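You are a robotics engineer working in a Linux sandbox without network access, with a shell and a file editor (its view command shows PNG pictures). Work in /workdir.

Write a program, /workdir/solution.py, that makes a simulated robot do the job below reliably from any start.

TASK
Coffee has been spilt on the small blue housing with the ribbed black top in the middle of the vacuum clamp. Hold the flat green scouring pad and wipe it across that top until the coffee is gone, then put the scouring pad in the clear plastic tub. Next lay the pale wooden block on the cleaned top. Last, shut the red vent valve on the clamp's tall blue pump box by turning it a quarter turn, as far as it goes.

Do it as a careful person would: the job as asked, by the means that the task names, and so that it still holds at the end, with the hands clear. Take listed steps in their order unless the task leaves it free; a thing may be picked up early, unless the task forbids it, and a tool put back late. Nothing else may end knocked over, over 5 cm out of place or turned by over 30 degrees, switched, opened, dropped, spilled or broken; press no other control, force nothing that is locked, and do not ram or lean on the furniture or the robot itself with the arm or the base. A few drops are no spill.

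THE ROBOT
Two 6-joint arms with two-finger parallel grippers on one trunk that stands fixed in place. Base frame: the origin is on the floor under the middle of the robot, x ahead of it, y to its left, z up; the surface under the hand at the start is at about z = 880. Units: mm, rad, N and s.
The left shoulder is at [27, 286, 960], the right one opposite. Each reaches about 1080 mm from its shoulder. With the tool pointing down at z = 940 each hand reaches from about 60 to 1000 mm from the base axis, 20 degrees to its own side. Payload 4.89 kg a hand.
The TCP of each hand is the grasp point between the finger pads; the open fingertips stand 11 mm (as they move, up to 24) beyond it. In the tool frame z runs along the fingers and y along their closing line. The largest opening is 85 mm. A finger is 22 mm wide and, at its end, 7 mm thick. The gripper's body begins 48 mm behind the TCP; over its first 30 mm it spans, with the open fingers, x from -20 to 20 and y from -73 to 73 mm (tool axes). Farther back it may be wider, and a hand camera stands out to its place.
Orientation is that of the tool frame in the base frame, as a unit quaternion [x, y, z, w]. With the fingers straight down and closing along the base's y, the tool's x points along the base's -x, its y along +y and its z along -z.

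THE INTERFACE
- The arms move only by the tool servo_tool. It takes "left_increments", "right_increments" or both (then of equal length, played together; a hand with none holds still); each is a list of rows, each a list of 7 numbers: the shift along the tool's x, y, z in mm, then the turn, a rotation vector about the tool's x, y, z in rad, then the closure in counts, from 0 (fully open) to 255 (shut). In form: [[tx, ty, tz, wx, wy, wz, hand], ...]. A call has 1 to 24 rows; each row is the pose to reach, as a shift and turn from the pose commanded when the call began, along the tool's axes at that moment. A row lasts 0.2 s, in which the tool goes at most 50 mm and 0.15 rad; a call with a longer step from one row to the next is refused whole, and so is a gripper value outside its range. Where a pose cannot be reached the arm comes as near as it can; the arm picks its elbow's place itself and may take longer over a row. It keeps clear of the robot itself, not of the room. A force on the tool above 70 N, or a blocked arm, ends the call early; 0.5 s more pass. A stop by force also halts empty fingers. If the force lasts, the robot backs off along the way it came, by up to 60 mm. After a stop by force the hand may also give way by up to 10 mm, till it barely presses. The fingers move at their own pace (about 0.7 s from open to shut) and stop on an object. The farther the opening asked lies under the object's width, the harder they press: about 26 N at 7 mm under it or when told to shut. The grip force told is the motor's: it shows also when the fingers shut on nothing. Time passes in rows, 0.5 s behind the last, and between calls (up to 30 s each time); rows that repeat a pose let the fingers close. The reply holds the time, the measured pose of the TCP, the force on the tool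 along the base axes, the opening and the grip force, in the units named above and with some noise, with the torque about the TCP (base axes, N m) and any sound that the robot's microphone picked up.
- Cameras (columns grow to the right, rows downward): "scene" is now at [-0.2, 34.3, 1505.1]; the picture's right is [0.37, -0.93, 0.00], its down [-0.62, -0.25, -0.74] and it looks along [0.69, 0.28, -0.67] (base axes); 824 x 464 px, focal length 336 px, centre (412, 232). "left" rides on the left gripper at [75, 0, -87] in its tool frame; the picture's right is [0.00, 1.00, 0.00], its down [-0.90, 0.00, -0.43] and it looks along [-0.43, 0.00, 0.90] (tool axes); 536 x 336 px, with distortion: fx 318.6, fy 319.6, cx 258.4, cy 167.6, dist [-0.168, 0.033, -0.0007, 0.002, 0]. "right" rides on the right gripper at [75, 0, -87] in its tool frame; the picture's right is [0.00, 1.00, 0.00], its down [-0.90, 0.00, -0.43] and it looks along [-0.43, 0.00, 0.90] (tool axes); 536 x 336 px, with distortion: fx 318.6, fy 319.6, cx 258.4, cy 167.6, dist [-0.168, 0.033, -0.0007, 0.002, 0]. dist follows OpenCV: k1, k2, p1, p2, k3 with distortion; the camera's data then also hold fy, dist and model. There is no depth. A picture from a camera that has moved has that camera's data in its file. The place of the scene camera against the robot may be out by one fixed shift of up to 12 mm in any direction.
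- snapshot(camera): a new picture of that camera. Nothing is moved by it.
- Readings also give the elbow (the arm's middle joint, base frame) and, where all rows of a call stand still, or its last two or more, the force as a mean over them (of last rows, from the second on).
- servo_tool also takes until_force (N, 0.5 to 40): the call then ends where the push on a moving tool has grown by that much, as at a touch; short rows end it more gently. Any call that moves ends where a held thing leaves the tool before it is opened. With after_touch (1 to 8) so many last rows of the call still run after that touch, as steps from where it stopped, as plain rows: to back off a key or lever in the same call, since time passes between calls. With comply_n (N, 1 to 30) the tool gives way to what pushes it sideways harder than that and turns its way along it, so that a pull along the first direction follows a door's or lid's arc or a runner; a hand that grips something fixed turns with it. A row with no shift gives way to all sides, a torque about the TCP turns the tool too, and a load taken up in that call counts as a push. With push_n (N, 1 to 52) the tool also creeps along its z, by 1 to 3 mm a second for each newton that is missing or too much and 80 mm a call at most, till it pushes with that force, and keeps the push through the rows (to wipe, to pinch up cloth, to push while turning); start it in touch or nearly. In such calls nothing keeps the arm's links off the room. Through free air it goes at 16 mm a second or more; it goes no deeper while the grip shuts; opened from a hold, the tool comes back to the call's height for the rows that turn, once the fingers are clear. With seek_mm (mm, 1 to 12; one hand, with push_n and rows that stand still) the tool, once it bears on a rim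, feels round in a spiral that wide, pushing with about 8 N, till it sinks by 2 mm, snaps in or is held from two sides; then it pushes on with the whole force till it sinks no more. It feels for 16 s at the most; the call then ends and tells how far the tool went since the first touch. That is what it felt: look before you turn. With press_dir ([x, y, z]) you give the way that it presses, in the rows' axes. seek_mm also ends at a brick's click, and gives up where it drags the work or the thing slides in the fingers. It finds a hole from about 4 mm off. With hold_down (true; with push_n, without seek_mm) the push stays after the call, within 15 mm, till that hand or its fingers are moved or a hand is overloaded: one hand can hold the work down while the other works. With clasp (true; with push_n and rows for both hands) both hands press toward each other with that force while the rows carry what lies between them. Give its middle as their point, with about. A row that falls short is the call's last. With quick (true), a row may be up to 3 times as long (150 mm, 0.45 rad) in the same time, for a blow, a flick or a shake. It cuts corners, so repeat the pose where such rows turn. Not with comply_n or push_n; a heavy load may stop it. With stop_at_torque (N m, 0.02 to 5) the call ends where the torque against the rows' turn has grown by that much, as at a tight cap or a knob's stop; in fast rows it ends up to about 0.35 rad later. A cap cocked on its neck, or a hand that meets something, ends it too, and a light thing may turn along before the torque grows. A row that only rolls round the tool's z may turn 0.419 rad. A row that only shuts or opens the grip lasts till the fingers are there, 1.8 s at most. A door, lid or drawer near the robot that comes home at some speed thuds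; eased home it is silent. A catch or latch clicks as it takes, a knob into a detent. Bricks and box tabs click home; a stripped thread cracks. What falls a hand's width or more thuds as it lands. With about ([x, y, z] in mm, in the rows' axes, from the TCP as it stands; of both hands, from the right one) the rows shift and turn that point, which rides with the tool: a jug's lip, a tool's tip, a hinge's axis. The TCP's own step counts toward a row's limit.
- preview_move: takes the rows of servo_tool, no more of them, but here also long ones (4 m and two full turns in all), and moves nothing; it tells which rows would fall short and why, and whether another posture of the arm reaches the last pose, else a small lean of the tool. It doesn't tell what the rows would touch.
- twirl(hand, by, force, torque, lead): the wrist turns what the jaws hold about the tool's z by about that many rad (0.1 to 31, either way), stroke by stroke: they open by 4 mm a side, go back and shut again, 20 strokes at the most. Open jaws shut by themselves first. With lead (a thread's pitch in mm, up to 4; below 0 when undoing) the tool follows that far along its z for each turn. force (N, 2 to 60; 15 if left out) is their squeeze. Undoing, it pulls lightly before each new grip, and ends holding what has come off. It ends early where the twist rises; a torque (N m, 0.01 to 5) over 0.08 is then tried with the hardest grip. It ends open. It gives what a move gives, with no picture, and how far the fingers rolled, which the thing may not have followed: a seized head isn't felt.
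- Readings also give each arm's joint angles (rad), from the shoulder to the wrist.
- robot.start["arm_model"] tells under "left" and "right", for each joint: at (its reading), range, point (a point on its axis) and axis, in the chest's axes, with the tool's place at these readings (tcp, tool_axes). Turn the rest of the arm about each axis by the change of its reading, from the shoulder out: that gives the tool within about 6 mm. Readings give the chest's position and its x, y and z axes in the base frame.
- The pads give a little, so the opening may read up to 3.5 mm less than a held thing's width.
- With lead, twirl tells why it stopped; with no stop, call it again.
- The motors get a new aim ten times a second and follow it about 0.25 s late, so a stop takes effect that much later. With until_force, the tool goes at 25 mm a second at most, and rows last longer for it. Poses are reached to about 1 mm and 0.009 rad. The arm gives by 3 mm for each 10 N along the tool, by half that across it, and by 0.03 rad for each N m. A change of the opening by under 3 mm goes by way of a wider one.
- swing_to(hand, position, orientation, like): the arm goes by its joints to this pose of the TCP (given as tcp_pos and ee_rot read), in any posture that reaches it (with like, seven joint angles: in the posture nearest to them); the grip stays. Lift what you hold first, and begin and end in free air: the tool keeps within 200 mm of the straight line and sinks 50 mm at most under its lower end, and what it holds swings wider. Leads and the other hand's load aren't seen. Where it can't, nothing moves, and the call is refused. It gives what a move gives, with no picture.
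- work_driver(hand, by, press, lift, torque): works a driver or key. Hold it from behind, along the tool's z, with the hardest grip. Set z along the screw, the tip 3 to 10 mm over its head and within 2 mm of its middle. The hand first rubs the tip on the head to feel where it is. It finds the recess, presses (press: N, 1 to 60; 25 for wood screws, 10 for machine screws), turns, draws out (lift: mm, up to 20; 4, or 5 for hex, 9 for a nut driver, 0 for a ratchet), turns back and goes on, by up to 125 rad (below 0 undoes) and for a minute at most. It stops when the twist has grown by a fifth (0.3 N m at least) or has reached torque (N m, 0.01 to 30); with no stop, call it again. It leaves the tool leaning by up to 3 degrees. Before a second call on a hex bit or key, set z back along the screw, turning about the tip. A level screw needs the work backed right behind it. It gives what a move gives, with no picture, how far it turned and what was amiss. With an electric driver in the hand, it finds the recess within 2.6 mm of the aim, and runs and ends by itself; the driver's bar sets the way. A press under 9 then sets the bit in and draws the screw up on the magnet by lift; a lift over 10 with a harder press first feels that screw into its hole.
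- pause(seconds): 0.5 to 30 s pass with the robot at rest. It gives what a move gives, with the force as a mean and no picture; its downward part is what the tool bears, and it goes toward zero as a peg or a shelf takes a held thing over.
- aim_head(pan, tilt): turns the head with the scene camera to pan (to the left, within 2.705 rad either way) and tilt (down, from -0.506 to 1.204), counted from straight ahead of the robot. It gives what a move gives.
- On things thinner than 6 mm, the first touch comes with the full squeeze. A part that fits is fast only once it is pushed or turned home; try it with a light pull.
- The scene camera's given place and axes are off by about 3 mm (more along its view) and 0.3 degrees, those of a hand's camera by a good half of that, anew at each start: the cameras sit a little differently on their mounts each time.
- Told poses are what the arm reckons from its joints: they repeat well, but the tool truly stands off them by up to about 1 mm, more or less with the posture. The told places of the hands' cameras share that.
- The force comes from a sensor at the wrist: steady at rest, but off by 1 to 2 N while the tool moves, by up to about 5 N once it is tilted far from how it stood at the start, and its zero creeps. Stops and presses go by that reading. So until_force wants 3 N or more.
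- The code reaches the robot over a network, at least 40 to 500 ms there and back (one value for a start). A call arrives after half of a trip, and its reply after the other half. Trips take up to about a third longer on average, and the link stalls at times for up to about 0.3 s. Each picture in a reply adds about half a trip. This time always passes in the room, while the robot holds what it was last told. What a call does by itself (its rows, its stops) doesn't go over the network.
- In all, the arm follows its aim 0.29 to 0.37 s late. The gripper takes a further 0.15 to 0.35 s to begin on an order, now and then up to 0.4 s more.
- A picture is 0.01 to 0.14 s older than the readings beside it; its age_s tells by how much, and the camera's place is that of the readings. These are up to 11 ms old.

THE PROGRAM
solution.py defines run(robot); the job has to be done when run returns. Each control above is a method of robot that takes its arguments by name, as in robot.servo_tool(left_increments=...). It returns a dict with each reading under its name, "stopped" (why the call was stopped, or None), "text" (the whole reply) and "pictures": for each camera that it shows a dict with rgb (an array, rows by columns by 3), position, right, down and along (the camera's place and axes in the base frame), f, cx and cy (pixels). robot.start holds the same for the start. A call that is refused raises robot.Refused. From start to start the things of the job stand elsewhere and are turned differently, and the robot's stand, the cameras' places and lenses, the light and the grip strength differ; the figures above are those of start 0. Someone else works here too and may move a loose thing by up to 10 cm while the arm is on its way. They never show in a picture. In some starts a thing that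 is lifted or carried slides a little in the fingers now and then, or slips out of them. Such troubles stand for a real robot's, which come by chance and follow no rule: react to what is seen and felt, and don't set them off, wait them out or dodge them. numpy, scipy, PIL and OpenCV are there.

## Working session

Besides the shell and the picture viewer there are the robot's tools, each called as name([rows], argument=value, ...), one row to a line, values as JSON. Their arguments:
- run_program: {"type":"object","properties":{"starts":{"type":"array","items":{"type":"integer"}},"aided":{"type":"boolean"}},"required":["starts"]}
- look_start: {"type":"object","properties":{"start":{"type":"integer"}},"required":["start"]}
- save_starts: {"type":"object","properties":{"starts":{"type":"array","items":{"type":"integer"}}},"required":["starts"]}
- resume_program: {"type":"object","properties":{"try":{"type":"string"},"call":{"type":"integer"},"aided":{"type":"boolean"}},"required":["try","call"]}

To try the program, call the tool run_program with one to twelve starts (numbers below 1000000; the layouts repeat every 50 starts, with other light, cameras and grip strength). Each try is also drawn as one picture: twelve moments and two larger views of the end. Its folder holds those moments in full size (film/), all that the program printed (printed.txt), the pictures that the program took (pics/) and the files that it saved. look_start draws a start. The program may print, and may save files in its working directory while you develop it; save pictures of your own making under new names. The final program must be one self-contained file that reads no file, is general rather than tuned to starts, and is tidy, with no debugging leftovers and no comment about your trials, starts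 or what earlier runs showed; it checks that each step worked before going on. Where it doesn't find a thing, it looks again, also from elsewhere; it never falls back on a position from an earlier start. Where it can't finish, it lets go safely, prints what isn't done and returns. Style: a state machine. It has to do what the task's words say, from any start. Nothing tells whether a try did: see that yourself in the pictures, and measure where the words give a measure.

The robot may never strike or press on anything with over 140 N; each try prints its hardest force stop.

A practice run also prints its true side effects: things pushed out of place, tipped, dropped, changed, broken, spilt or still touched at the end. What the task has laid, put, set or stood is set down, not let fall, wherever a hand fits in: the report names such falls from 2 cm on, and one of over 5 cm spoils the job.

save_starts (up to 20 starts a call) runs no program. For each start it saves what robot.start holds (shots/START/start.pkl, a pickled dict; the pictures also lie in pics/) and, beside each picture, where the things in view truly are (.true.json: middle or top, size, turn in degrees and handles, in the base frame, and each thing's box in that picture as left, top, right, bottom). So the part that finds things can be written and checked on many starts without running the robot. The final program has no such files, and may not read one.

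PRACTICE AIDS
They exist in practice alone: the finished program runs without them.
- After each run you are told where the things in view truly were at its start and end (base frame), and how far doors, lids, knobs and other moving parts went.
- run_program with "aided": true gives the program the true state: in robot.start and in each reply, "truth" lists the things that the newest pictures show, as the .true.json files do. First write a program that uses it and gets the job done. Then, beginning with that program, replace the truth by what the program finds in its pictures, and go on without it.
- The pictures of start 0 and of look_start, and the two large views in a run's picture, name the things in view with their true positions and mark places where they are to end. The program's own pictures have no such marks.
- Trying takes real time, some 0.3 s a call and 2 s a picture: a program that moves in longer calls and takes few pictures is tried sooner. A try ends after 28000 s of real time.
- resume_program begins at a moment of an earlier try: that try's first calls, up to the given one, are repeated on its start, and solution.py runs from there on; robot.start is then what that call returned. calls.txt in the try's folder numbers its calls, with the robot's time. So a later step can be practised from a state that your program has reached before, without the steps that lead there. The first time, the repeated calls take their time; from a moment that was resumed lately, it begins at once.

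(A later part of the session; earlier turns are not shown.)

```bash
cd /workdir && cat src/e_job.py
```

```text
# ---------------------------------------------------------------- the job

WORK_AREA = np.array([580.0, 200.0, 0.0]), (380, 620)      # middle and half sizes
PARKED = {'left': np.array([500.0, 330.0, 1290.0]), 'right': np.array([380.0, -520.0, 1280.0])}
VALVE_FROM_POD = np.array([265.0, -50.0, 96.0])
VALVE_SHUT = np.radians(45)     # where the label SHUT stands, from the clamp's long axis
WIPE_SLANT = np.radians(35)
WIPE_FORCE = 3.5
LOOSE = PAD.height + 3.0        # an opening in which the pad can slide

WIPED, STOWED, LAID, SHUT = ('wiping the coffee off', 'putting the pad in the tub',
                             'laying the block on the top', 'shutting the vent valve')


class Job:
    """Each state is a method that returns the next state, or raises Setback."""

    def __init__(self, robot):
        self.cell = Cell(robot)
        self.left, self.right = Arm(self.cell, 'left'), Arm(self.cell, 'right')
        self.to_do = [WIPED, STOWED, LAID, SHUT]
        self.seen = {}              # where each shape was seen last
        self.edge_x = None
        self.held = None            # the pad's Edge in the left tool's frame
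        self.carrier = None         # the arm with the block
        self.block_in_hand = None
        self.barred_yaws, self.barred_ys = [], []

    # Finding things

    def park(self, arm):
        if np.linalg.norm(arm.pose.p - PARKED[arm.name]) > 20:
            arm.travel(Pose(PARKED[arm.name], fingers_down(0.0)))

    def spot(self, view, shape):
        """Searches all of the work area that the view shows."""
        middle, span = WORK_AREA
        if shape is not POD:
            return locate(view, shape, flat(at_height(middle, shape.top)), span, least=0.6)
        strip = locate(view, STRIP, flat(at_height(middle, STRIP.top)), span, least=0.5,
                       accept=lambda pose: clamp_behind(view, pose))
        return strip and flat(strip.p - STRIP_FROM_POD)

    def head_view(self, pan):
        for arm in (self.right, self.left):
            if arm.load is None:
                self.park(arm)
        self.cell.call('aim_head', pan=pan, tilt=0.95)
        return View(self.cell.call('snapshot', camera='scene')['pictures']['scene'])

    def guesses(self, shape):
        """Where it was last, then where the head sees it, then where the hands see it from high up."""
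        yield self.seen.get(shape)
        yield self.spot(self.head_view(0.3), shape)
        for x, y in ((450, 100), (650, 150), (450, 400), (500, 620), (450, -200), (650, -150)):
            arm, other = (self.left, self.right) if y > 0 else (self.right, self.left)
            self.park(other)
            yield self.spot(arm.look_down(np.array([x, y, BENCH_Z]), 400), shape)

    def find(self, shape, arm):
        """Measures a thing from straight above."""
        for guess in self.guesses(shape):
            for _ in range(3):
                if guess is None:
                    break
                pose = locate(arm.look_down(guess.p), shape, flat(guess.p), (150, 150))
                if pose and np.linalg.norm(pose.p - guess.p) < 40:
                    self.seen[shape] = pose
                    return pose
                guess = pose
        raise Setback(f'the {shape.name} is nowhere to be seen')

    def nearest_arm(self, point):
        """The arm that stands nearest to the point, with the other one put out of its way."""
        arm, other = sorted((self.left, self.right), key=lambda arm: np.linalg.norm(arm.base - point))
        self.park(other)
        return arm

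    def obstacles(self, *shapes):
        plate = self.cell.pod @ flat([66, 0, BENCH_Z + 10 - POD.top]), (274, 130)
        return [plate] + [(self.seen[shape], shape.half) for shape in shapes]

    def survey(self):
        view = self.head_view(0.2)
        self.seen = {shape: self.spot(view, shape) for shape in (POD, PAD, TUB, BLOCK)}
        pod = self.right.calibrate(POD, self.find(POD, self.right))
        self.cell.pod = flat(pod.p, wrap(pod.yaw, np.pi / 2))
        return self.map_bench

    def map_bench(self):
        self.park(self.right)
        self.find(BLOCK, self.left)
        self.seen[TUB] = self.left.calibrate(TUB, self.find(TUB, self.left))
        clamp_front = self.cell.pod.p[0] - 208
        view = self.left.look_down(np.array([clamp_front + 50, 150, BENCH_Z]), 280, np.radians([-90, 90]))
        self.edge_x = bench_edge(view, clamp_front - 60, clamp_front + 5)
        if self.edge_x is None:
            raise Setback("the bench's edge is not to be seen")
        return self.find_pad

    # Taking the pad

    def find_pad(self):
        pad = self.find(PAD, self.left)
        barred = any(abs(pad.p[1] - y) < 15 for y in self.barred_ys)
        if not barred and scoop_options(self.left, pad, self.edge_x, self.obstacles(TUB, BLOCK), 4.0):
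            return self.take_pad
        return self.slide_pad

    def slide_pad(self):
        arm, pad, boxes = self.left, self.seen[PAD], self.obstacles(TUB, BLOCK)
        edge, shift = plan_push(arm, pad, self.edge_x, boxes, self.barred_yaws, self.barred_ys)
        self.barred_yaws.append(edge.frame.yaw)
        stand_off = float(np.clip(finger_room(pad.p, edge, boxes) / 2, 4, 9))
        plans = [[beside, touching, touching.shifted(shift)]
                 for beside, touching in zip(push_poses(edge, stand_off), push_poses(edge, 0))]
        beside, touching, _ = plans[arm.choose(plans)]
        arm.travel(beside, opening=push_opening(edge))
        met = arm.feel_to(beside)
        moved = not pad_lies_at(arm.picture(), pad)
        if met and not moved:
            raise Setback('the fingers met something beside the pad')
        self.barred_yaws.clear()
        if moved:
            return self.find_pad
        length = np.linalg.norm(shift)
        arm.move(touching, step=4)
        for distance in (length - 45, length) if length > 80 else (length,):
            blocked = arm.feel_to(touching.shifted(shift * distance / length), force=8)
            self.seen[PAD] = pad.shifted(at_height(arm.pose.p - touching.p, 0))
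            if blocked or distance == length or not pad_lies_at(arm.picture(), self.seen[PAD]):
                break
        arm.shift(-4 * edge.frame.R[:, 0])
        if blocked:
            raise Setback('the pad met something')
        return self.find_pad

    def take_pad(self):
        arm, pad = self.left, self.seen[PAD]
        options = scoop_options(arm, pad, self.edge_x, self.obstacles(TUB, BLOCK), 4.0)
        self.barred_ys.append(pad.p[1])
        _, edge, offset = options[arm.choose([edge.scoop_entry(offset) for _, edge, offset in options])]
        self.barred_ys.pop()
        before, under = edge.scoop_entry(offset)
        arm.travel(before, opening=SCOOP_OPENING)
        if not pad_lies_at(arm.picture(), pad):
            return self.find_pad
        if arm.feel_to(before, force=6) or arm.feel_to(under, force=6):
            raise Setback("the fingers met something at the bench's edge")
        arm.move(*(edge.scoop_pose(offset, raised, SCOOP_OPENING) for raised in np.linspace(0, SCOOP, 10)))
        openings = np.linspace(SCOOP_OPENING, LOOSE, 6)
        arm.play([edge.scoop_pose(offset, SCOOP, opening) for opening in openings], openings)
        self.bite_fully(Edge(edge.hinged(SCOOP), edge.depth, edge.width))
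        arm.shift([15, 0, 40], step=15)
        return self.wipe if WIPED in self.to_do else self.stow_pad

    def bite_fully(self, edge):
        """Slides the loose fingers up the pad, whose far edge is resting on something, and shuts them."""
        arm = self.left
        along = arm.pose.R[:, 2]
        bite = fingertip(0) - arm.pose.local(edge.near_edge(0))[2]
        arm.load = None
        arm.feel_to(arm.pose.shifted(along * (FULL_BITE - bite)), force=8)
        arm.set_jaws(0)
        if not arm.grips(2.5, PAD.height + 3):
            raise Dropped('the fingers missed the pad')
        self.hold_pad(edge)

    @property
    def bite(self):
        return fingertip(0) - self.held.near_edge(0)[2]

    def hold_pad(self, edge):
        self.held = Edge(self.left.pose.inverse() @ edge.frame, edge.depth, edge.width)
        self.held.frame.p[1] = PAD.height / 2
        self.left.load = self.held.frame.at(box_corners((edge.depth, edge.width), PAD.height))

    # Wiping

    def wipe_pose(self, lane, along, above):
        """The left hand holding the pad's far edge across the ribs at this place of the top."""
        R = turn(UP, -np.pi / 2) @ turn(np.eye(3)[1], WIPE_SLANT)
        pad = Pose(np.array([lane, along, above]) + R @ [-self.held.depth, 0, PAD.height], R)
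        return self.cell.pod @ pad @ self.held.frame.inverse()

    def inspect(self):
        """A slanted view of the top, free of glare. It also tells how the pad sits in the left hand."""
        R = turn(np.eye(3)[0], 0.35) @ fingers_down(np.pi / 2)
        station = self.cell.pod @ Pose(np.array([0.0, -170.0, 230.0]), R)
        if np.linalg.norm(self.right.pose.p - station.p) > 10:
            self.right.travel(station, opening=85.0)
        view, tool = self.right.picture(), self.left.pose
        pad = locate(view, PAD, tool @ self.held.frame, (60, 60), least=0.5)
        if pad:
            self.hold_pad(max(edges_of(pad), key=lambda edge: edge.frame.R[:, 0] @ tool.R[:, 2]))
        return view

    def wipe(self):
        arm = self.left
        arm.travel(self.wipe_pose(0, 85, 45))
        self.inspect()
        if self.bite < FULL_BITE - 15:
            return self.regrip_pad
        spread = max(74 - self.held.width, 6)
        for lane in (-spread, spread):
            zero = self.touch_top(lane, 62)
            start = arm.pose
            arm.move(start.shifted(-128 * self.cell.pod.R[:, 1]), start, step=12,
                     push_n=max(WIPE_FORCE + zero, 1.0), press_dir=(-UP @ start.R).tolist())
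            arm.shift(18 * UP)
        return self.check_top

    def touch_top(self, lane, along):
        """Sets the pad's far edge on the top. Returns what the sensor read upward with the pad in the air."""
        self.left.move(self.wipe_pose(lane, along, 14))
        zero = float(self.left.reading('wrist_force')[2])
        if not self.left.feel_to(self.wipe_pose(lane, along, -14), force=3, step=3):
            raise Setback('the pad did not meet the top')
        return zero

    def regrip_pad(self):
        arm = self.left
        self.touch_top(0, -self.held.depth * 0.8)
        edge = Edge(arm.pose @ self.held.frame, self.held.depth, self.held.width)
        arm.load = None
        arm.set_jaws(LOOSE)
        self.bite_fully(edge)
        arm.shift(30 * UP)
        return self.wipe

    def check_top(self):
        self.left.move(self.wipe_pose(0, 85, 45))
        if coffee_area(self.inspect(), self.cell.pod) > 25:
            return self.wipe
        self.to_do.remove(WIPED)
        return self.stow_pad

    # Putting the pad away

    def stow_pad(self):
        arm, held, tub = self.left, self.held, self.seen[TUB]
        by_its_end = held.depth > held.width
        slant, let_go = np.radians((24, 4) if by_its_end else (50, 19))
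        rests = [Edge(edge.frame @ flat([0 if by_its_end else -5, 0, 0]), edge.depth, edge.width)
                 for end in (0, np.pi) for edge in edges_of(leaning_in(tub.spun(end))) if edge.depth == held.depth]
        goals = [rest.hinged(slant) @ held.frame.inverse() for rest in rests]
        choice = arm.choose([[goal.shifted(100 * UP), goal] for goal in goals], [-goal.p[2] / 60 for goal in goals])
        rest, goal = rests[choice], goals[choice]
        arm.travel(goal.shifted(100 * UP))
        now = locate(arm.picture(), TUB, tub, (30, 30), least=0.45)
        if now is None or np.linalg.norm(now.p - tub.p) > 9 or abs(wrap(now.yaw - tub.yaw, np.pi)) > 0.08:
            return self.find_tub
        if not arm.feel_to(goal.shifted(18 * UP), force=4):
            arm.feel_to(goal.shifted(-6 * UP), force=3, step=2)
        if arm.pose.p[2] > goal.p[2] + 22:
            raise Setback("the pad caught on the tub's wall")
        self.let_pad_down(rest, slant, let_go)
        return self.check_tub

    def let_pad_down(self, rest, slant, let_go, opening=40.0):
        """Lifts the upper finger, then lowers the pad's edge on the other one while drawing that out."""
        arm, start = self.left, self.left.pose
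        _, normal, along = start.R.T
        arm.load = None
        openings = np.linspace(PAD.height, opening, 5)
        poses = [start.shifted(normal * (w - PAD.height) / 2 + along * (fingertip(0) - fingertip(w))) for w in openings]
        arm.play(poses, openings)
        course = [(slant, self.bite), *np.linspace((slant, min(self.bite, SCOOP_BITE)), (let_go, 2), 7)]
        way = [poses[-1].shifted(rest.near_edge(raised) - rest.near_edge(slant) - along * (self.bite - bite))
               for raised, bite in course]
        arm.move(*way, way[-1].shifted(-25 * along), step=7)
        arm.shift(-20 * along + 30 * UP)

    def find_tub(self):
        self.find(TUB, self.left)
        return self.stow_pad

    def check_tub(self):
        tub = self.seen[TUB]
        patch = green_patch(self.left.look_down(tub.p), tub.shifted(-12 * UP))
        inside = (np.abs(patch[:, :2]) < np.add(TUB.half, 8)).all(1)
        if inside.sum() * 9 < 0.7 * 4 * np.prod(PAD.half):
            raise Dropped('the pad is not in the tub')
        self.to_do.remove(STOWED)
        return self.take_block

    # The block

    def take_block(self, opening=73.0):
        arm = self.carrier = self.nearest_arm(self.seen[BLOCK].p)
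        block = self.find(BLOCK, arm)
        grips = [Pose(np.array([shift, 0, -depth]), fingers_down(yaw, lean))
                 for yaw in (0, np.pi) for lean in (0, -0.3, 0.3) for shift in (0, -20, 20) for depth in (10, 4)]
        costs = []
        for grip in grips:
            tall = [box for box in self.obstacles(TUB) if box[0].p[2] > block.at(grip.p)[2] - 21]
            room = clearance(block.at(grip.p), block.yaw, (14, opening / 2 + 14), tall)
            costs.append(abs(grip.p[0]) / 30 + grip.p[2] / 30 + abs(grip.R[0, 2]) + max(4 - room, 0) / 4)
        grip = grips[arm.choose([[(block @ grip).shifted(80 * UP), block @ grip] for grip in grips], costs)]
        arm.travel((block @ grip).shifted(80 * UP), opening=opening)
        now, share = fit_outline(arm.picture(), BLOCK, block)
        if share < 0.25 or np.linalg.norm(now.p - block.p) > 10:
            return self.take_block
        if arm.feel_to(block @ grip) and arm.pose.p[2] > BLOCK.top + 2:
            raise Setback('the fingers came down on something at the block')
        arm.set_jaws(0)
        if not arm.grips(2 * BLOCK.half[1] - 6, 2 * BLOCK.half[1] + 4):
            raise Setback('the fingers missed the block')
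        self.block_in_hand = arm.pose.inverse() @ block
        arm.load = self.block_in_hand.at(box_corners(BLOCK.half, BLOCK.height))
        return self.lay_block

    def lay_block(self):
        arm, place = self.carrier, self.cell.pod.shifted(BLOCK.height * UP)
        yaws = np.radians(np.arange(0, 360, 30))
        goals = [place.spun(yaw) @ self.block_in_hand.inverse() for yaw in yaws]
        goal = goals[arm.choose([[goal.shifted(45 * UP), goal] for goal in goals], np.abs(wrap(yaws, np.pi)))]
        arm.travel(goal.shifted(190 * place.R[:, 1]))
        arm.travel(goal)
        if not (arm.feel_to(goal.shifted(12 * UP), force=6) or arm.feel_to(goal.shifted(-12 * UP), force=6, step=1.5)):
            raise Setback('the block did not meet the top')
        arm.load = None
        arm.set_jaws(85)
        arm.shift(55 * UP, step=20)
        return self.check_block

    def check_block(self):
        self.park(self.left)
        place = self.cell.pod.shifted(BLOCK.height * UP)
        block = locate(self.right.look_down(place.p), BLOCK, place, (60, 60))
        if block is None or np.linalg.norm(block.p - place.p) > 25:
            raise Dropped('the block is not on the top')
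        self.to_do.remove(LAID)
        return self.turn_valve

    # The valve

    def find_valve(self):
        guess = self.cell.pod.at(VALVE_FROM_POD)
        for yaws in ((-150, -120, -90, -60, -30), (30, 60, 90, 120, 150)):
            valve = locate_valve(self.right.look_down(guess, 180, np.radians(yaws)), guess)
            if valve:
                shut = self.cell.pod.yaw + VALVE_SHUT
                to_turn = wrap(shut - valve.yaw - np.pi / 4, np.pi) + np.pi / 4
                return flat(valve.p, shut - to_turn), to_turn
        raise Setback('the valve is not to be seen')

    def turn_valve(self):
        arm = self.right
        valve, to_turn = self.find_valve()
        grip = Pose(valve.p + 23 * UP, fingers_down(valve.yaw))
        arm.travel(grip, opening=30.0)
        if arm.feel_to(grip, step=4) and arm.pose.p[2] > grip.p[2] + 5:
            raise Setback('the fingers came down on the valve')
        arm.set_jaws(0)
        if not arm.grips(5, 16):
            raise Setback('the fingers missed the valve')
        near_stop, past_stop = (Pose(arm.pose.p, fingers_down(valve.yaw + to_turn + more)) for more in (-0.3, 0.3))
        at_stop = (arm.move(near_stop, turn_step=0.08, stop_at_torque=0.4)
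                   or arm.move(past_stop, turn_step=0.026, stop_at_torque=0.25))
        arm.set_jaws(35)
        arm.shift(45 * UP, step=20)
        if not at_stop:
            raise Setback("the valve's stop was not felt")
        return self.check_valve

    def check_valve(self):
        if abs(self.find_valve()[1]) > np.radians(7):
            return self.turn_valve
        self.to_do.remove(SHUT)
        return self.clear_hands

    def clear_hands(self):
        self.park(self.right)
        self.park(self.left)
        return None

    # Setbacks

    def back_off(self):
        """Frees both hands from whatever they may touch."""
        for arm in (self.left, self.right):
            with suppress(Setback):
                if arm.load is None and arm.opening < 1:
                    arm.set_jaws(min(float(arm.reading('grip_width')) + 20, 85))
                lift = self.cell.lift_for_travel(arm.pose.at(arm.points))
                if lift > 1:
                    away = arm.pose.shifted(-at_height(arm.pose.R[:, 2], 0) * (45 if arm.load is None else 0))
                    arm.move(away, away.shifted(lift * UP), step=15)

    def put_down(self):
        """Sets what a hand still holds down where it was taken, and lets go."""
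        for arm in (self.left, self.right):
            if arm.load is not None:
                with suppress(Setback):
                    arm.feel_to(arm.pose.shifted((BENCH_Z - 5 - arm.pose.at(arm.load)[:, 2].min()) * UP), force=4)
                arm.load = None
        self.back_off()
        with suppress(Setback):
            self.clear_hands()

    def run(self):
        # state: (how often it may run, next state after a setback, next state after a drop)
        rules = {
            self.survey: (3, self.survey, None),
            self.map_bench: (6, self.map_bench, None),
            self.find_pad: (30, self.map_bench, None),
            self.slide_pad: (20, self.map_bench, None),
            self.take_pad: (8, self.find_pad, self.find_pad),
            self.wipe: (9, self.wipe, self.find_pad),
            self.regrip_pad: (4, self.wipe, self.find_pad),
            self.check_top: (6, self.wipe, self.find_pad),
            self.stow_pad: (7, self.find_tub, self.check_tub),
            self.find_tub: (6, self.find_tub, self.check_tub),
            self.check_tub: (5, self.check_tub, self.find_pad),
            self.take_block: (8, self.take_block, self.take_block),
            self.lay_block: (6, self.lay_block, self.check_block),
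            self.check_block: (6, self.check_block, self.take_block),
            self.turn_valve: (4, self.turn_valve, None),
            self.check_valve: (4, self.check_valve, None),
            self.clear_hands: (2, self.clear_hands, None),
        }
        state, runs = self.survey, Counter()
        while state:
            limit, after_setback, after_drop = rules[state]
            runs[state] += 1
            if runs[state] > limit:
                self.put_down()
                break
            try:
                state = state()
            except Setback as setback:
                print(f'{state.__name__}: {setback}')
                self.back_off()
                state = after_drop if isinstance(setback, Dropped) else after_setback
        print('Not done: ' + ', '.join(self.to_do) if self.to_do else 'The job is done.')


def run(robot):
    Job(robot).run()
```

```bash
cd /workdir && cat dev.py build.sh lg.sh ed.py tp.py layouts.py ds.py mont.py; ls; ls runs | tail -20
```

```text
# ================= development hooks =================
import functools, time as _time, traceback
_log = open('log.txt', 'w')
_truth = {}
_NAMES = {'pad': 'scouring pad', 'tub': 'plastic drip tub', 'block': 'pine offcut', 'ribbed top': 'vacuum clamp pod'}
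def _say(*a):
    print(*a, file=_log, flush=True)
def _fmt(p):
    return 'None' if p is None else f'({p.p[0]:.1f},{p.p[1]:.1f},{p.p[2]:.1f}) {np.degrees(p.yaw):.1f}'
def _tr(n):
    t = _truth.get(_NAMES.get(n, n))
    return '' if not t else f"{t.get('centre', t.get('top'))} y{t.get('yaw', t.get('now'))} t{t.get('tilt')}"
_call = Cell.call
_count = [0]
def _c(self, control, **a):
    r = _call(self, control, **a); _count[0] += 1
    for t in r.get('truth') or []: _truth[t['name']] = t
    if control == 'servo_tool':
        h = 'left' if 'left_increments' in a else 'right'
        _say(f"   #{_count[0]} t{r['t']} {h[0]} n{len(a[h+'_increments'])}", {k: v for k, v in a.items() if 'incr' not in k and k != 'press_dir'} or '', r[h+'_tcp_pos'], 'F', r[h+'_wrist_force'], 'w', r[h+'_grip_width'], (r['stopped'] or '')[11:75], r['text'][r['text'].find('heard'):][:40].replace('\n', ' ') if 'heard' in r['text'] else '')
    elif control == 'preview_move':
        if 'fall short' in r['text']: _say(f'  #{_count[0]} PREVIEW', r['text'][:170])
    elif control == 'snapshot':
        _say(f"  #{_count[0]} snap {a['camera']}", 'pad', _tr('pad'), 'blk', _tr('block'), 'tub', _tr('tub'))
    return r
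Cell.call = _c
_locate = locate
def locate(view, shape, *a, **k):
    p = _locate(view, shape, *a, **k)
    t = _truth.get(_NAMES.get(shape.name)); e = ''
    if t and p:
        c = p.p if 'top' in t else p.at([0, 0, -shape.height / 2])
        e = f"ERR {(c - t.get('centre', t.get('top'))).round(1)}"
    _say('  locate', shape.name, _fmt(p), 'q%.2f' % fit_outline(view, shape, p)[1] if p else '', e)
    return p
def _trace(name, show=str):
    f = globals()[name]
    def g(*a, **k):
        r = f(*a, **k); _say('  ' + name, show(r)); return r
    globals()[name] = g
_trace('bench_edge'); _trace('pad_lies_at'); _trace('coffee_area'); _trace('locate_valve', _fmt)
_trace('plan_push', lambda r: f'face {np.degrees(r[0].frame.yaw):.0f} d{r[0].depth} shift {r[1].round(0)}')
def _state(name):
    f = getattr(Job, name)
    @functools.wraps(f)
    def g(self, *a, **k):
        _say(f"STATE {name} #{_count[0]} t{self.cell.readings['t']}")
        try:
            return f(self, *a, **k)
        except Setback as e:
            _say('SETBACK', type(e).__name__, e); raise
        except Exception:
            _say(traceback.format_exc()); raise
    setattr(Job, name, g)
for _n in 'survey map_bench find_pad slide_pad take_pad wipe check_top stow_pad find_tub check_tub take_block lay_block check_block turn_valve check_valve clear_hands put_down regrip_pad rescue_pad find_block free_block free_pad settle_pad'.split():
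    if hasattr(Job, _n): _state(_n)
_hold = Job.hold_pad
def _h(self, edge):
    _hold(self, edge); f = self.held.frame
    _say('  HELD', f'd{edge.depth}', f.p.round(1), 'turn %.1f' % np.degrees(np.arctan2(f.R[0, 0], f.R[2, 0])), 'cam', self.left.camera_error.round(1), self.right.camera_error.round(1))
Job.hold_pad = _h
#!/bin/sh
cd /workdir; cat src/a_head.py src/b_vision.py src/c_arm.py src/d_plan.py src/e_job.py > final.py
if [ "$1" = final ]; then cp final.py solution.py; else cat final.py dev.py $2 > solution.py; fi
python3 -m py_compile solution.py && wc -l final.py
#!/bin/sh
# compact log
grep -vE "^   #|snap" runs/$1/log.txt | sed -E 's/ +/ /g' | cut -c1-${2:-130} | tr '\n' '|' | sed 's/|STATE/\n/g'; echo
def edit(name,*pairs):
    p=f'/workdir/src/{name}.py'; s=open(p).read()
    for a,b in zip(pairs[::2],pairs[1::2]):
        if isinstance(a,tuple):
            i=s.index(a[0]); j=s.index(a[1],i+1) if a[1] else len(s); s=s[:i]+b+s[j:]
        else:
            assert s.count(a)==1,(s.count(a),a); s=s.replace(a,b)
    open(p,'w').write(s)
import time,sys,pickle
exec(''.join(open(f'src/{n}.py').read() for n in ('a_head','b_vision','c_arm','d_plan')))
from layouts import layout
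class R: start=pickle.load(open('shots/0/start.pkl','rb'))
for s in map(int,sys.argv[1:]) if len(sys.argv)>1 else range(40):
    T=layout(s)
    if 'vacuum clamp pod' in T: pod=np.array(T['vacuum clamp pod']['top'][:2])
    else: pod=np.array(T['vacuum clamp switch']['centre'][:2])+[175,-80]
    cell=Cell(R); cell.pod=flat(at_height(pod,965)); arm=Arm(cell,'left'); xe=pod[0]-228
    g=lambda n,sh: flat(at_height(T[n]['centre'],sh.top),np.radians(T[n]['yaw']))
    pad=g('scouring pad',PAD); boxes=[(g('plastic drip tub',TUB),TUB.half),(g('pine offcut',BLOCK),BLOCK.half),(cell.pod.shifted([66,0,-75]),(274,130))]
    line=f'{s} xe{xe:.0f} pad {pad.p[:2]} {np.degrees(wrap(pad.yaw,np.pi)):.0f}: '; t0=time.time()
    for k in range(6):
        o=scoop_options(arm,pad,xe,boxes,4)
        if o: line+=f" GRASP c{o[0][0]:.2f} d{o[0][1].depth} phi{np.degrees(o[0][1].frame.yaw):.0f} off{o[0][2]} at {pad.p[0]-xe:.0f},{pad.p[1]:.0f}"; break
        try: e,sh=plan_push(arm,pad,xe,boxes,[],[]); room=finger_room(pad.p,e,boxes)
        except Setback as x: line+='FAIL'; break
        mc=min(clearance(pad.p+sh*t,pad.yaw,PAD.half,boxes) for t in np.linspace(0,1,30))
        line+=f' [{sh[0]:.0f},{sh[1]:.0f} slew{np.degrees(wrap(azimuth_of(sh)-e.frame.yaw)):.0f} r{min(room,99):.0f} c{min(mc,99):.0f}]'; pad=pad.shifted(sh)
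    print(line,f'{time.time()-t0:.1f}s')
import json,glob,numpy as np,pickle
def layout(s):
    T={}
    for f in glob.glob(f'/workdir/shots/{s}/pics/*.true.json'):
        d=json.load(open(f))
        for t in (d if isinstance(d,list) else d.get('things',d)):
            T[t['name']]=t
    return T
if __name__=='__main__':
    import cv2
    ims=[]
    for s in range(40):
        T=layout(s)
        im=np.full((260,330,3),255,np.uint8)
        if 'vacuum clamp pod' in T: pod=np.array(T['vacuum clamp pod']['top'][:2])
        elif 'vacuum clamp switch' in T: pod=np.array(T['vacuum clamp switch']['centre'][:2])+[175,-80]
        else: pod=np.array(T['vacuum clamp vent valve']['centre'][:2])-[265,-50]
        px=lambda p:(int((850-p[1])/4),int((1040-p[0])/4))
        def box(c,a,b,yaw,col):
            R=np.array([[np.cos(yaw),-np.sin(yaw)],[np.sin(yaw),np.cos(yaw)]])
            cv2.fillPoly(im,[np.array([px(np.array(c[:2])+R@[i*a,j*b]) for i,j in((1,1),(1,-1),(-1,-1),(-1,1))])],col)
        xe=pod[0]-228
        box([xe+340,200],340,700,0,(200,225,240))
        box(pod+[66,0],274,130,0,(120,120,120));box(pod,70,70,0,(0,0,0));box(pod+[270,0],45,90,0,(200,80,0));box(pod+[325,620],120,180,0,(90,90,90))
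        line=f'{s} xe{xe:.0f} pod{pod[1]:.0f} '
        for n,a,b,col in(('scouring pad',75,50,(0,160,0)),('plastic drip tub',80,60,(255,255,255)),('pine offcut',76,30,(60,140,200))):
            if n in T:
                box(T[n]['centre'],a,b,np.radians(T[n]['yaw']),col); line+=f"{n[-3:]} {T[n]['centre'][0]:.0f},{T[n]['centre'][1]:.0f},{T[n]['yaw']:.0f}  "
            else: line+=n[-3:]+' ?  '
        cv2.line(im,px((0,0)),px((1000,0)),(0,0,255),1);cv2.circle(im,px((60,420)),18,(0,0,0),1)
        ims.append(im); print(line)
    from mont import mont
    mont(ims,'pics/layouts.png',6,0.85,[str(i) for i in range(40)])
import pickle,glob,numpy as np
S=[52,54,57,59,62,67,72,73,76,81,88,89]
def data(s): return pickle.load(open(f'/workdir/runs/015_start{s}/data.pkl','rb'))
import sys,cv2,numpy as np
def mont(files,out,cols=2,scale=1.0,labels=None):
    ims=[cv2.imread(f) if isinstance(f,str) else f for f in files]
    ims=[cv2.resize(i,None,fx=scale,fy=scale,interpolation=cv2.INTER_AREA if scale<1 else cv2.INTER_CUBIC) for i in ims]
    h=max(i.shape[0] for i in ims);w=max(i.shape[1] for i in ims)
    rows=(len(ims)+cols-1)//cols
    M=np.zeros((rows*h,cols*w,3),np.uint8)
    for k,i in enumerate(ims):
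        i=i.copy()
        lab=labels[k] if labels else (files[k][-34:] if isinstance(files[k],str) else str(k))
        cv2.putText(i,lab,(3,12),0,0.4,(0,0,0),3);cv2.putText(i,lab,(3,12),0,0.4,(0,255,255),1)
        M[k//cols*h:k//cols*h+i.shape[0],k%cols*w:k%cols*w+i.shape[1]]=i
    cv2.imwrite(out,M)
if __name__=='__main__':
    mont(sys.argv[4:],sys.argv[1],int(sys.argv[2]),float(sys.argv[3]))
__pycache__
build.sh
dev.py
ds.py
e1.py
e10.py
e11.py
e12.py
e13.py
e14.py
e2.py
e3.py
e4.py
e5.py
e6.py
e7.py
e8.py
e9.py
ed.py
final.py
kin.py
layouts.py
lg.sh
lib0.py
mont.py
pics
runs
shots
solution.py
src
start0
summ.py
tp.py
tv.py
015_start62
015_start67
015_start72
015_start73
015_start76
015_start81
015_start88
015_start89
016_start16
017_start1
018_start1
018_start2
019_start12
019_start2
019_start23
019_start27
019_start36
019_start4
019_start6
019_start7
```

```bash
cd /workdir && for s in 4 12; do echo "=== $s"; ./lg.sh 019_start$s 110 | cut -c1-900 | head -40; done
```

```text
=== 4
STATE survey #0 t0.0| locate control strip (345.6,-265.7,910.0) 0.4 q0.57 | locate pad (327.7,156.6,889.0) 90.4 q1.00 ERR [ 7.7 -6.4 -0.5]| locate tub (579.3,181.2,930.0) 155.7 q0.97 ERR [ 7.3 -4.8 0. ]| locate block None | locate ribbed top (508.7,-259.8,965.0) -0.2 q1.00 ERR [0.7 0.2 0. ]| locate ribbed top (509.1,-260.3,965.0) -0.2 q1.00 ERR [ 1.1 -0.3 0. ]
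 map_bench #10 t16.8| locate block None | locate block (417.7,50.9,916.0) 87.5 q1.00 ERR [0.7 0.9 0. ]| locate block (417.5,51.3,916.0) 87.4 q1.00 ERR [0.5 1.3 0. ]| locate tub (571.7,187.4,930.0) 155.6 q1.00 ERR [-0.3 1.4 0. ]| locate tub (573.7,188.9,930.0) 155.7 q1.00 ERR [1.7 2.9 0. ]| bench_edge 278.3098713503042
 find_pad #28 t37.5| locate pad (320.5,164.5,889.0) 90.1 q0.93 ERR [ 0.5 1.5 -0.5]
 slide_pad #31 t39.1| plan_push face -90 d75 shift [ -28. -120. 0.]| pad_lies_at True| pad_lies_at True
 find_pad #40 t55.5| locate pad (307.0,47.0,889.0) 84.2 q1.00 ERR [ 1. 1. -0.5]
 take_pad #43 t58.0| pad_lies_at True| HELD d50 [51.1 4.5 29.3] turn -0.3 cam [ 1.3 -0.3 0.4] [-0.2 0.2 -0.1]
 wipe #53 t78.7| locate pad (510.4,-154.7,1036.5) 1.3 q0.85 ERR [ 1.4 0.9 -0.2]| HELD d50 [52.8 4.5 47.1] turn 1.8 cam [ 1.3 -0.3 0.4] [-0.2 0.2 -0.1]
 regrip_pad #56 t87.0| HELD d50 [52.8 4.5 28.8] turn 1.9 cam [ 1.3 -0.3 0.4] [-0.2 0.2 -0.1]
 wipe #62 t96.2| locate pad (507.2,-152.1,1037.5) 0.9 q0.80 ERR [ 1.2 0.5 -1.2]| HELD d50 [51.7 4.5 44.3] turn 3.1 cam [ 1.3 -0.3 0.4] [-0.2 0.2 -0.1]
 regrip_pad #64 t97.9| HELD d50 [51.4 4.5 29.9] turn 3.1 cam [ 1.3 -0.3 0.4] [-0.2 0.2 -0.1]
 wipe #70 t106.9| locate pad (508.8,-149.1,1039.8) 2.4 q0.68 ERR [ 1.8 -0.5 -1.9]| HELD d50 [51.3 4.5 41.2] turn 6.0 cam [ 1.3 -0.3 0.4] [-0.2 0.2 -0.1]
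 check_top #80 t127.7| locate pad (510.1,-136.4,1047.9) 0.8 q0.72 ERR [1.1 1.2 0.2]| HELD d50 [51.7 4.5 37.8] turn 7.1 cam [ 1.3 -0.3 0.4] [-0.2 0.2 -0.1]| coffee_area 0
 stow_pad #82 t128.8|SETBACK Dropped it slipped out of the left hand
 check_tub #85 t133.3|SETBACK Dropped the pad is not in the tub
 find_pad #88 t137.8| locate pad None | locate pad (581.1,-143.1,889.0) 1.6 q1.00 ERR [18.1 -7.1 -9.5]| locate pad (563.1,-133.5,889.0) 1.6 q1.00 ERR [ 0.1 2.5 -9.5]
 slide_pad #98 t155.7| plan_push face -88 d50 shift [ 5. -306. 0.]|SETBACK Setback the left arm finds no way there
 map_bench #98 t155.7| locate block (423.9,51.5,916.0) 86.5 q1.00 ERR [0.9 1.5 0. ]| locate tub (573.3,188.1,930.0) 155.7 q1.00 ERR [1.3 2.1 0. ]| locate tub (573.4,187.4,930.0) 155.4 q1.00 ERR [1.4 1.4 0. ]| bench_edge 278.3098713503042
 find_pad #110 t169.9| locate pad (564.1,-134.1,889.0) -178.4 q0.95 ERR [ 1.1 1.9 -9.5]
 slide_pad #113 t173.5|SETBACK Setback there is no way to slide the pad to the bench's edge
 map_bench #113 t173.5| locate block (423.9,51.7,916.0) 86.4 q1.00 ERR [0.9 1.7 0. ]| locate tub (573.4,188.2,930.0) 155.6 q1.00 ERR [1.4 2.2 0. ]| locate tub (573.1,187.3,930.0) 155.6 q1.00 ERR [1.1 1.3 0. ]| bench_edge 278.3098713503042
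 find_pad #125 t187.2| locate pad (564.5,-134.7,889.0) 1.6 q0.97 ERR [ 1.5 1.3 -9.5]
 slide_pad #128 t190.9|SETBACK Setback there is no way to slide the pad to the bench's edge
 map_bench #128 t190.9| locate block (424.2,51.5,916.0) 86.5 q1.00 ERR [1.2 1.5 0. ]| locate tub (573.5,187.6,930.0) 155.7 q1.00 ERR [1.5 1.6 0. ]| locate tub (572.6,187.3,930.0) 155.7 q1.00 ERR [0.6 1.3 0. ]| bench_edge 278.3098713503042
 find_pad #140 t204.7| locate pad (564.1,-134.5,889.0) 1.6 q1.00 ERR [ 1.1 1.5 -9.5]
 slide_pad #143 t208.3|SETBACK Setback there is no way to slide the pad to the bench's edge
 map_bench #144 t210.0| locate block (424.0,51.3,916.0) 86.5 q1.00 ERR [1. 1.3 0. ]| locate tub (573.4,188.0,930.0) 155.7 q1.00 ERR [1.4 2. 0. ]| locate tub (573.2,187.6,930.0) 155.7 q1.00 ERR [1.2 1.6 0. ]| bench_edge 277.8098713503042
 find_pad #156 t223.3| locate pad (563.9,-134.3,889.0) 1.6 q1.00 ERR [ 0.9 1.7 -9.5]
 slide_pad #159 t226.9|SETBACK Setback there is no way to slide the pad to the bench's edge
 map_bench #159 t226.9| locate block (424.1,51.4,916.0) 86.4 q1.00 ERR [1.1 1.4 0. ]| locate tub (573.4,187.8,930.0) 155.7 q1.00 ERR [1.4 1.8 0. ]| locate tub (573.2,187.5,930.0) 155.7 q1.00 ERR [1.2 1.5 0. ]| bench_edge 278.3098713503042
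 find_pad #171 t240.8| locate pad (564.2,-134.3,889.0) 1.6 q1.00 ERR [ 1.2 1.7 -9.5]
 slide_pad #174 t244.5|SETBACK Setback there is no way to slide the pad to the bench's edge
 put_down #174 t244.5
 clear_hands #174 t244.5|
=== 12
STATE survey #0 t0.0| locate control strip None | locate pad (385.4,115.4,889.0) 76.8 q1.00 ERR [-5.6 4.4 -0.5]| locate tub (419.5,317.7,930.0) 20.9 q1.00 ERR [-6.5 2.7 0. ]| locate block (782.8,-69.8,916.0) 174.7 q1.00 ERR [-7.2 6.2 0. ]| locate control strip (283.7,-253.8,910.0) 2.7 q0.45 | locate ribbed top (455.6,-259.8,965.0) -0.0 q1.00 ERR [-2.4 0.2 0. ]| locate ribbed top (457.1,-258.3,965.0) -0.0 q1.00 ERR [-0.9 1.7 0. ]
 map_bench #12 t20.5| locate block (791.6,-77.9,916.0) 174.7 q0.90 ERR [ 1.6 -1.9 0. ]| locate tub (427.3,312.6,930.0) 20.6 q1.00 ERR [ 1.3 -2.4 0. ]| locate tub (422.6,313.2,930.0) 20.6 q1.00 ERR [-3.4 -1.8 0. ]| bench_edge 228.1982166884988
 find_pad #25 t46.0| locate pad (389.8,110.2,889.0) 76.4 q1.00 ERR [-1.2 -0.8 -0.5]
 slide_pad #28 t48.8| plan_push face 166 d50 shift [-142. 72. 0.]| pad_lies_at True| pad_lies_at False
 find_pad #36 t68.6| locate pad (282.8,144.0,889.0) 76.1 q0.95 ERR [-1.2 -0. -0.5]
 slide_pad #39 t71.4| plan_push face 166 d50 shift [-35. 24. 0.]| pad_lies_at True
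 find_pad #46 t86.4| locate pad (245.0,156.6,889.0) 76.1 q0.88 ERR [-1. -1.4 -0.5]
 take_pad #49 t89.2| pad_lies_at True| HELD d75 [-20.5 4.5 52.7] turn 0.0 cam [ 1.3 -2.2 0.4] [0.9 0.8 0.3]
 wipe #59 t112.9|SETBACK Dropped it slipped out of the left hand
 find_pad #62 t123.5| locate pad None | locate pad (438.2,-30.3,889.0) 69.8 q1.00 ERR [-4.8 5.7 -0.5]| locate pad (441.9,-36.7,889.0) 69.6 q1.00 ERR [-1.1 -0.7 -0.5]
 slide_pad #71 t140.7| plan_push face 160 d50 shift [-200. 48. 0.]| pad_lies_at True| pad_lies_at False
 find_pad #80 t162.2| locate pad (289.8,13.7,889.0) 69.8 q0.97 ERR [-1.2 -1.3 -0.5]
 slide_pad #83 t165.0| plan_push face 160 d50 shift [-48. 6. 0.]| pad_lies_at True
 find_pad #90 t180.6| locate pad (244.0,27.1,889.0) 69.5 q0.88 ERR [-2. -1.9 -0.5]
 take_pad #93 t183.4| pad_lies_at True| HELD d50 [ 0.3 4.5 28.5] turn 0.3 cam [ 1.3 -2.2 0.4] [0.9 0.8 0.3]
 wipe #103 t208.4| locate pad (458.4,-142.1,1043.4) 0.4 q0.95 ERR [-0.6 1.5 0.7]| HELD d50 [ 1.7 4.5 33.5] turn 0.5 cam [ 1.3 -2.2 0.4] [0.9 0.8 0.3]
 check_top #114 t237.6| locate pad (457.3,-142.0,1044.5) -0.1 q0.97 ERR [-0.7 1.6 0.8]| HELD d50 [ 1.6 4.5 37.3] turn 0.5 cam [ 1.3 -2.2 0.4] [0.9 0.8 0.3]| coffee_area 0
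 stow_pad #116 t238.9|SETBACK Dropped it slipped out of the left hand
 check_tub #119 t247.5|SETBACK Dropped the pad is not in the tub
 find_pad #122 t251.7| locate pad None | locate pad (432.5,-29.2,889.0) 87.6 q1.00 ERR [-5.5 5.8 0.5]| locate pad None | locate pad (436.3,-34.1,889.0) 87.3 q1.00 ERR [-1.7 0.9 0.5]| locate pad None | locate pad None | locate pad None | locate pad None | locate pad (436.9,-33.3,889.0) 87.2 q0.88 ERR [-1.1 1.7 0.5]| #152 PREVIEW left hand would fall short: row 16, 17, 18, 19 (row 16: the arm would meet the other arm; short | #153 PREVIEW left hand would fall short: row 15, 16, 17, 18, 19 (row 15: the arm would meet the other arm; sh| locate pad None | locate pad None |SETBACK Setback the pad is nowhere to be seen
 map_bench #160 t316.9| locate block (789.4,-77.0,916.0) 174.7 q0.78 ERR [-0.6 -1. 0. ]| locate tub (425.4,313.7,930.0) 20.6 q1.00 ERR [-0.6 -1.3 -0. ]| locate tub (425.0,313.9,930.0) 20.6 q1.00 ERR [-1. -1.1 -0. ]| bench_edge 228.1982166884988
 find_pad #173 t344.3| locate pad None | locate pad (432.6,-29.3,889.0) 87.5 q1.00 ERR [-5.4 5.7 0.5]| locate pad None | locate pad (436.3,-33.8,889.0) 87.4 q1.00 ERR [-1.7 1.2 0.5]| locate pad None | locate pad None | locate pad None | locate pad None | locate pad (436.7,-33.4,889.0) 87.2 q0.88 ERR [-1.3 1.6 0.5]| #202 PREVIEW left hand would fall short: row 16, 17, 18, 19 (row 16: the arm would meet the other arm; short | #203 PREVIEW left hand would fall short: row 15, 16, 17, 18, 19 (row 15: the arm would meet the other arm; sh| locate pad None | locate pad None |SETBACK Setback the pad is nowhere to be seen
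 map_bench #210 t403.8| locate block (789.2,-77.0,916.0) 174.7 q0.93 ERR [-0.8 -1. 0. ]| locate tub (425.1,313.9,930.0) 20.6 q1.00 ERR [-0.9 -1.1 -0. ]| locate tub (425.3,313.5,930.0) 20.6 q1.00 ERR [-0.7 -1.5 -0. ]| bench_edge 228.1982166884988
 find_pad #223 t431.2| locate pad None | locate pad (432.6,-29.2,889.0) 87.5 q1.00 ERR [-5.4 5.8 0.5]| locate pad None | locate pad (436.3,-34.1,889.0) 87.3 q1.00 ERR [-1.7 0.9 0.5]| locate pad None | locate pad None | locate pad None | locate pad None | locate pad (436.5,-33.4,889.0) 87.2 q0.88 ERR [-1.5 1.6 0.5]| #252 PREVIEW left hand would fall short: row 16, 17, 18, 19 (row 16: the arm would meet the other arm; short | #253 PREVIEW left hand would fall short: row 15, 16, 17, 18, 19 (row 15: the arm would meet the other arm; sh| locate pad None | locate pad None |SETBACK Setback the pad is nowhere to be seen
 map_bench #260 t491.1| locate block (788.9,-77.2,916.0) 174.7 q0.90 ERR [-1.1 -1.2 0. ]| locate tub (425.2,313.8,930.0) 20.6 q1.00 ERR [-0.8 -1.2 -0. ]| locate tub (425.0,313.9,930.0) 20.6 q1.00 ERR [-1. -1.1 -0. ]| bench_edge 228.1982166884988
 find_pad #273 t518.6| locate pad None | locate pad (432.6,-29.2,889.0) 87.5 q1.00 ERR [-5.4 5.8 0.5]| locate pad None | locate pad (436.4,-34.0,889.0) 87.3 q1.00 ERR [-1.6 1. 0.5]| locate pad None | locate pad None | locate pad None | locate pad None | locate pad (436.7,-33.2,889.0) 87.2 q0.88 ERR [-1.3 1.8 0.5]| #302 PREVIEW left hand would fall short: row 16, 17, 18, 19 (row 16: the arm would meet the other arm; short | #303 PREVIEW left hand would fall short: row 15, 16, 17, 18, 19 (row 15: the arm would meet the other arm; sh| locate pad None | locate pad None |SETBACK Setback the pad is nowhere to be seen
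 map_bench #310 t578.5| locate block (789.4,-76.9,916.0) 174.7 q0.68 ERR [-0.6 -0.9 0. ]| locate tub (425.1,313.8,930.0) 20.6 q1.00 ERR [-0.9 -1.2 -0. ]| locate tub (425.2,313.9,930.0) 20.6 q1.00 ERR [-0.8 -1.1 -0. ]| bench_edge 228.1982166884988
 find_pad #323 t606.1| locate pad None | locate pad (432.5,-29.1,889.0) 87.4 q1.00 ERR [-5.5 5.9 0.5]| locate pad None | locate pad (435.7,-34.0,889.0) 87.0 q1.00 ERR [-2.3 1. 0.5]| locate pad None | locate pad None | locate pad None | locate pad None | locate pad (436.8,-33.3,889.0) 87.2 q0.84 ERR [-1.2 1.7 0.5]| #352 PREVIEW left hand would fall short: row 16, 17, 18, 19 (row 16: the arm would meet the other arm; short | #353 PREVIEW left hand would fall short: row 15, 16, 17, 18, 19 (row 15: the arm would meet the other arm; sh| locate pad None | locate pad None |SETBACK Setback the pad is nowhere to be seen
 map_bench #360 t666.1| locate block (789.3,-76.9,916.0) 174.7 q0.95 ERR [-0.7 -0.9 0. ]| locate tub (425.2,314.0,930.0) 20.6 q1.00 ERR [-0.8 -1. -0. ]| locate tub (425.0,313.8,930.0) 20.6 q1.00 ERR [-1. -1.2 -0. ]| bench_edge 228.6982166884988
 find_pad #373 t693.4| locate pad None | locate pad (432.7,-29.2,889.0) 87.4 q1.00 ERR [-5.3 5.8 0.5]| locate pad None | locate pad (435.9,-34.1,889.0) 87.1 q1.00 ERR [-2.1 0.9 0.5]| locate pad None | locate pad None | locate pad None | locate pad None | locate pad (436.6,-33.4,889.0) 87.2 q0.91 ERR [-1.4 1.6 0.5]| #402 PREVIEW left hand would fall short: row 16, 17, 18, 19 (row 16: the arm would meet the other arm; short | #403 PREVIEW left hand would fall short: row 15, 16, 17, 18, 19 (row 15: the arm would meet the other arm; sh| locate pad None | locate pad None |SETBACK Setback the pad is nowhere to be seen
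 put_down #410 t753.5
 clear_hands #410 t753.5|
```

```bash
cd /workdir && ls runs/019_start12 runs/019_start12/film | head -40; ls runs/019_start12/pics | wc -l
```

```text
runs/019_start12:
calls.txt
film
film.png
log.txt
pics
printed.txt
solution.py

runs/019_start12/film:
00_0s.png
01_30s.png
02_67s.png
03_106s.png
04_143s.png
05_201s.png
06_268s.png
07_373s.png
08_519s.png
09_590s.png
10_690s.png
11_759s.png
232
```

```bash
cd /workdir && ls runs/019_start12/pics | grep png | tr '\n' ' ' | cut -c1-900; echo; sed -n 118,140p runs/019_start12/calls.txt | cut -c1-100
```

```text
000_left.png 000_right.png 000_scene.png 005_scene.png 007_scene.png 010_right.png 015_right.png 020_left.png 024_left.png 028_left.png 031_left.png 035_left.png 040_left.png 045_left.png 049_left.png 055_left.png 062_left.png 066_left.png 084_left.png 088_scene.png 091_left.png 096_left.png 102_left.png 106_left.png 111_left.png 118_left.png 122_left.png 134_right.png 146_right.png 153_left.png 156_left.png 161_scene.png 164_left.png 167_left.png 170_left.png 174_left.png 177_left.png 180_left.png 185_right.png 190_left.png 194_right.png 199_left.png 202_left.png 206_left.png 209_left.png 212_left.png 215_scene.png 218_left.png 221_left.png 224_left.png 227_left.png 231_left.png 234_left.png 238_right.png 244_left.png 248_right.png 252_left.png 256_left.png 259_left.png 262_left.png 265_left.png 268_scene.png 271_left.png 274_left.png 277_left.png 280_left.png 283_left.png 287_left.png 

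118 245.7 s servo_tool
119 247.5 s servo_tool
120 247.9 s preview_move
121 251.7 s servo_tool
122 252.1 s snapshot
123 252.7 s preview_move
124 256.3 s servo_tool
125 256.6 s snapshot
126 261.0 s servo_tool
127 265.8 s servo_tool
128 267.2 s aim_head
129 267.6 s snapshot
130 268.3 s preview_move
131 272.9 s servo_tool
132 273.2 s snapshot
133 273.9 s preview_move
134 276.5 s servo_tool
135 276.9 s snapshot
136 277.6 s preview_move
137 280.1 s servo_tool
138 280.5 s snapshot
139 281.1 s preview_move
140 285.4 s servo_tool
```

```bash
cd /workdir && P=runs/019_start12/pics; python3 mont.py pics/m.png 3 0.8 $P/084_left.png $P/091_left.png $P/153_left.png $P/164_left.png $P/167_left.png $P/170_left.png
```

```text
(no output)
```

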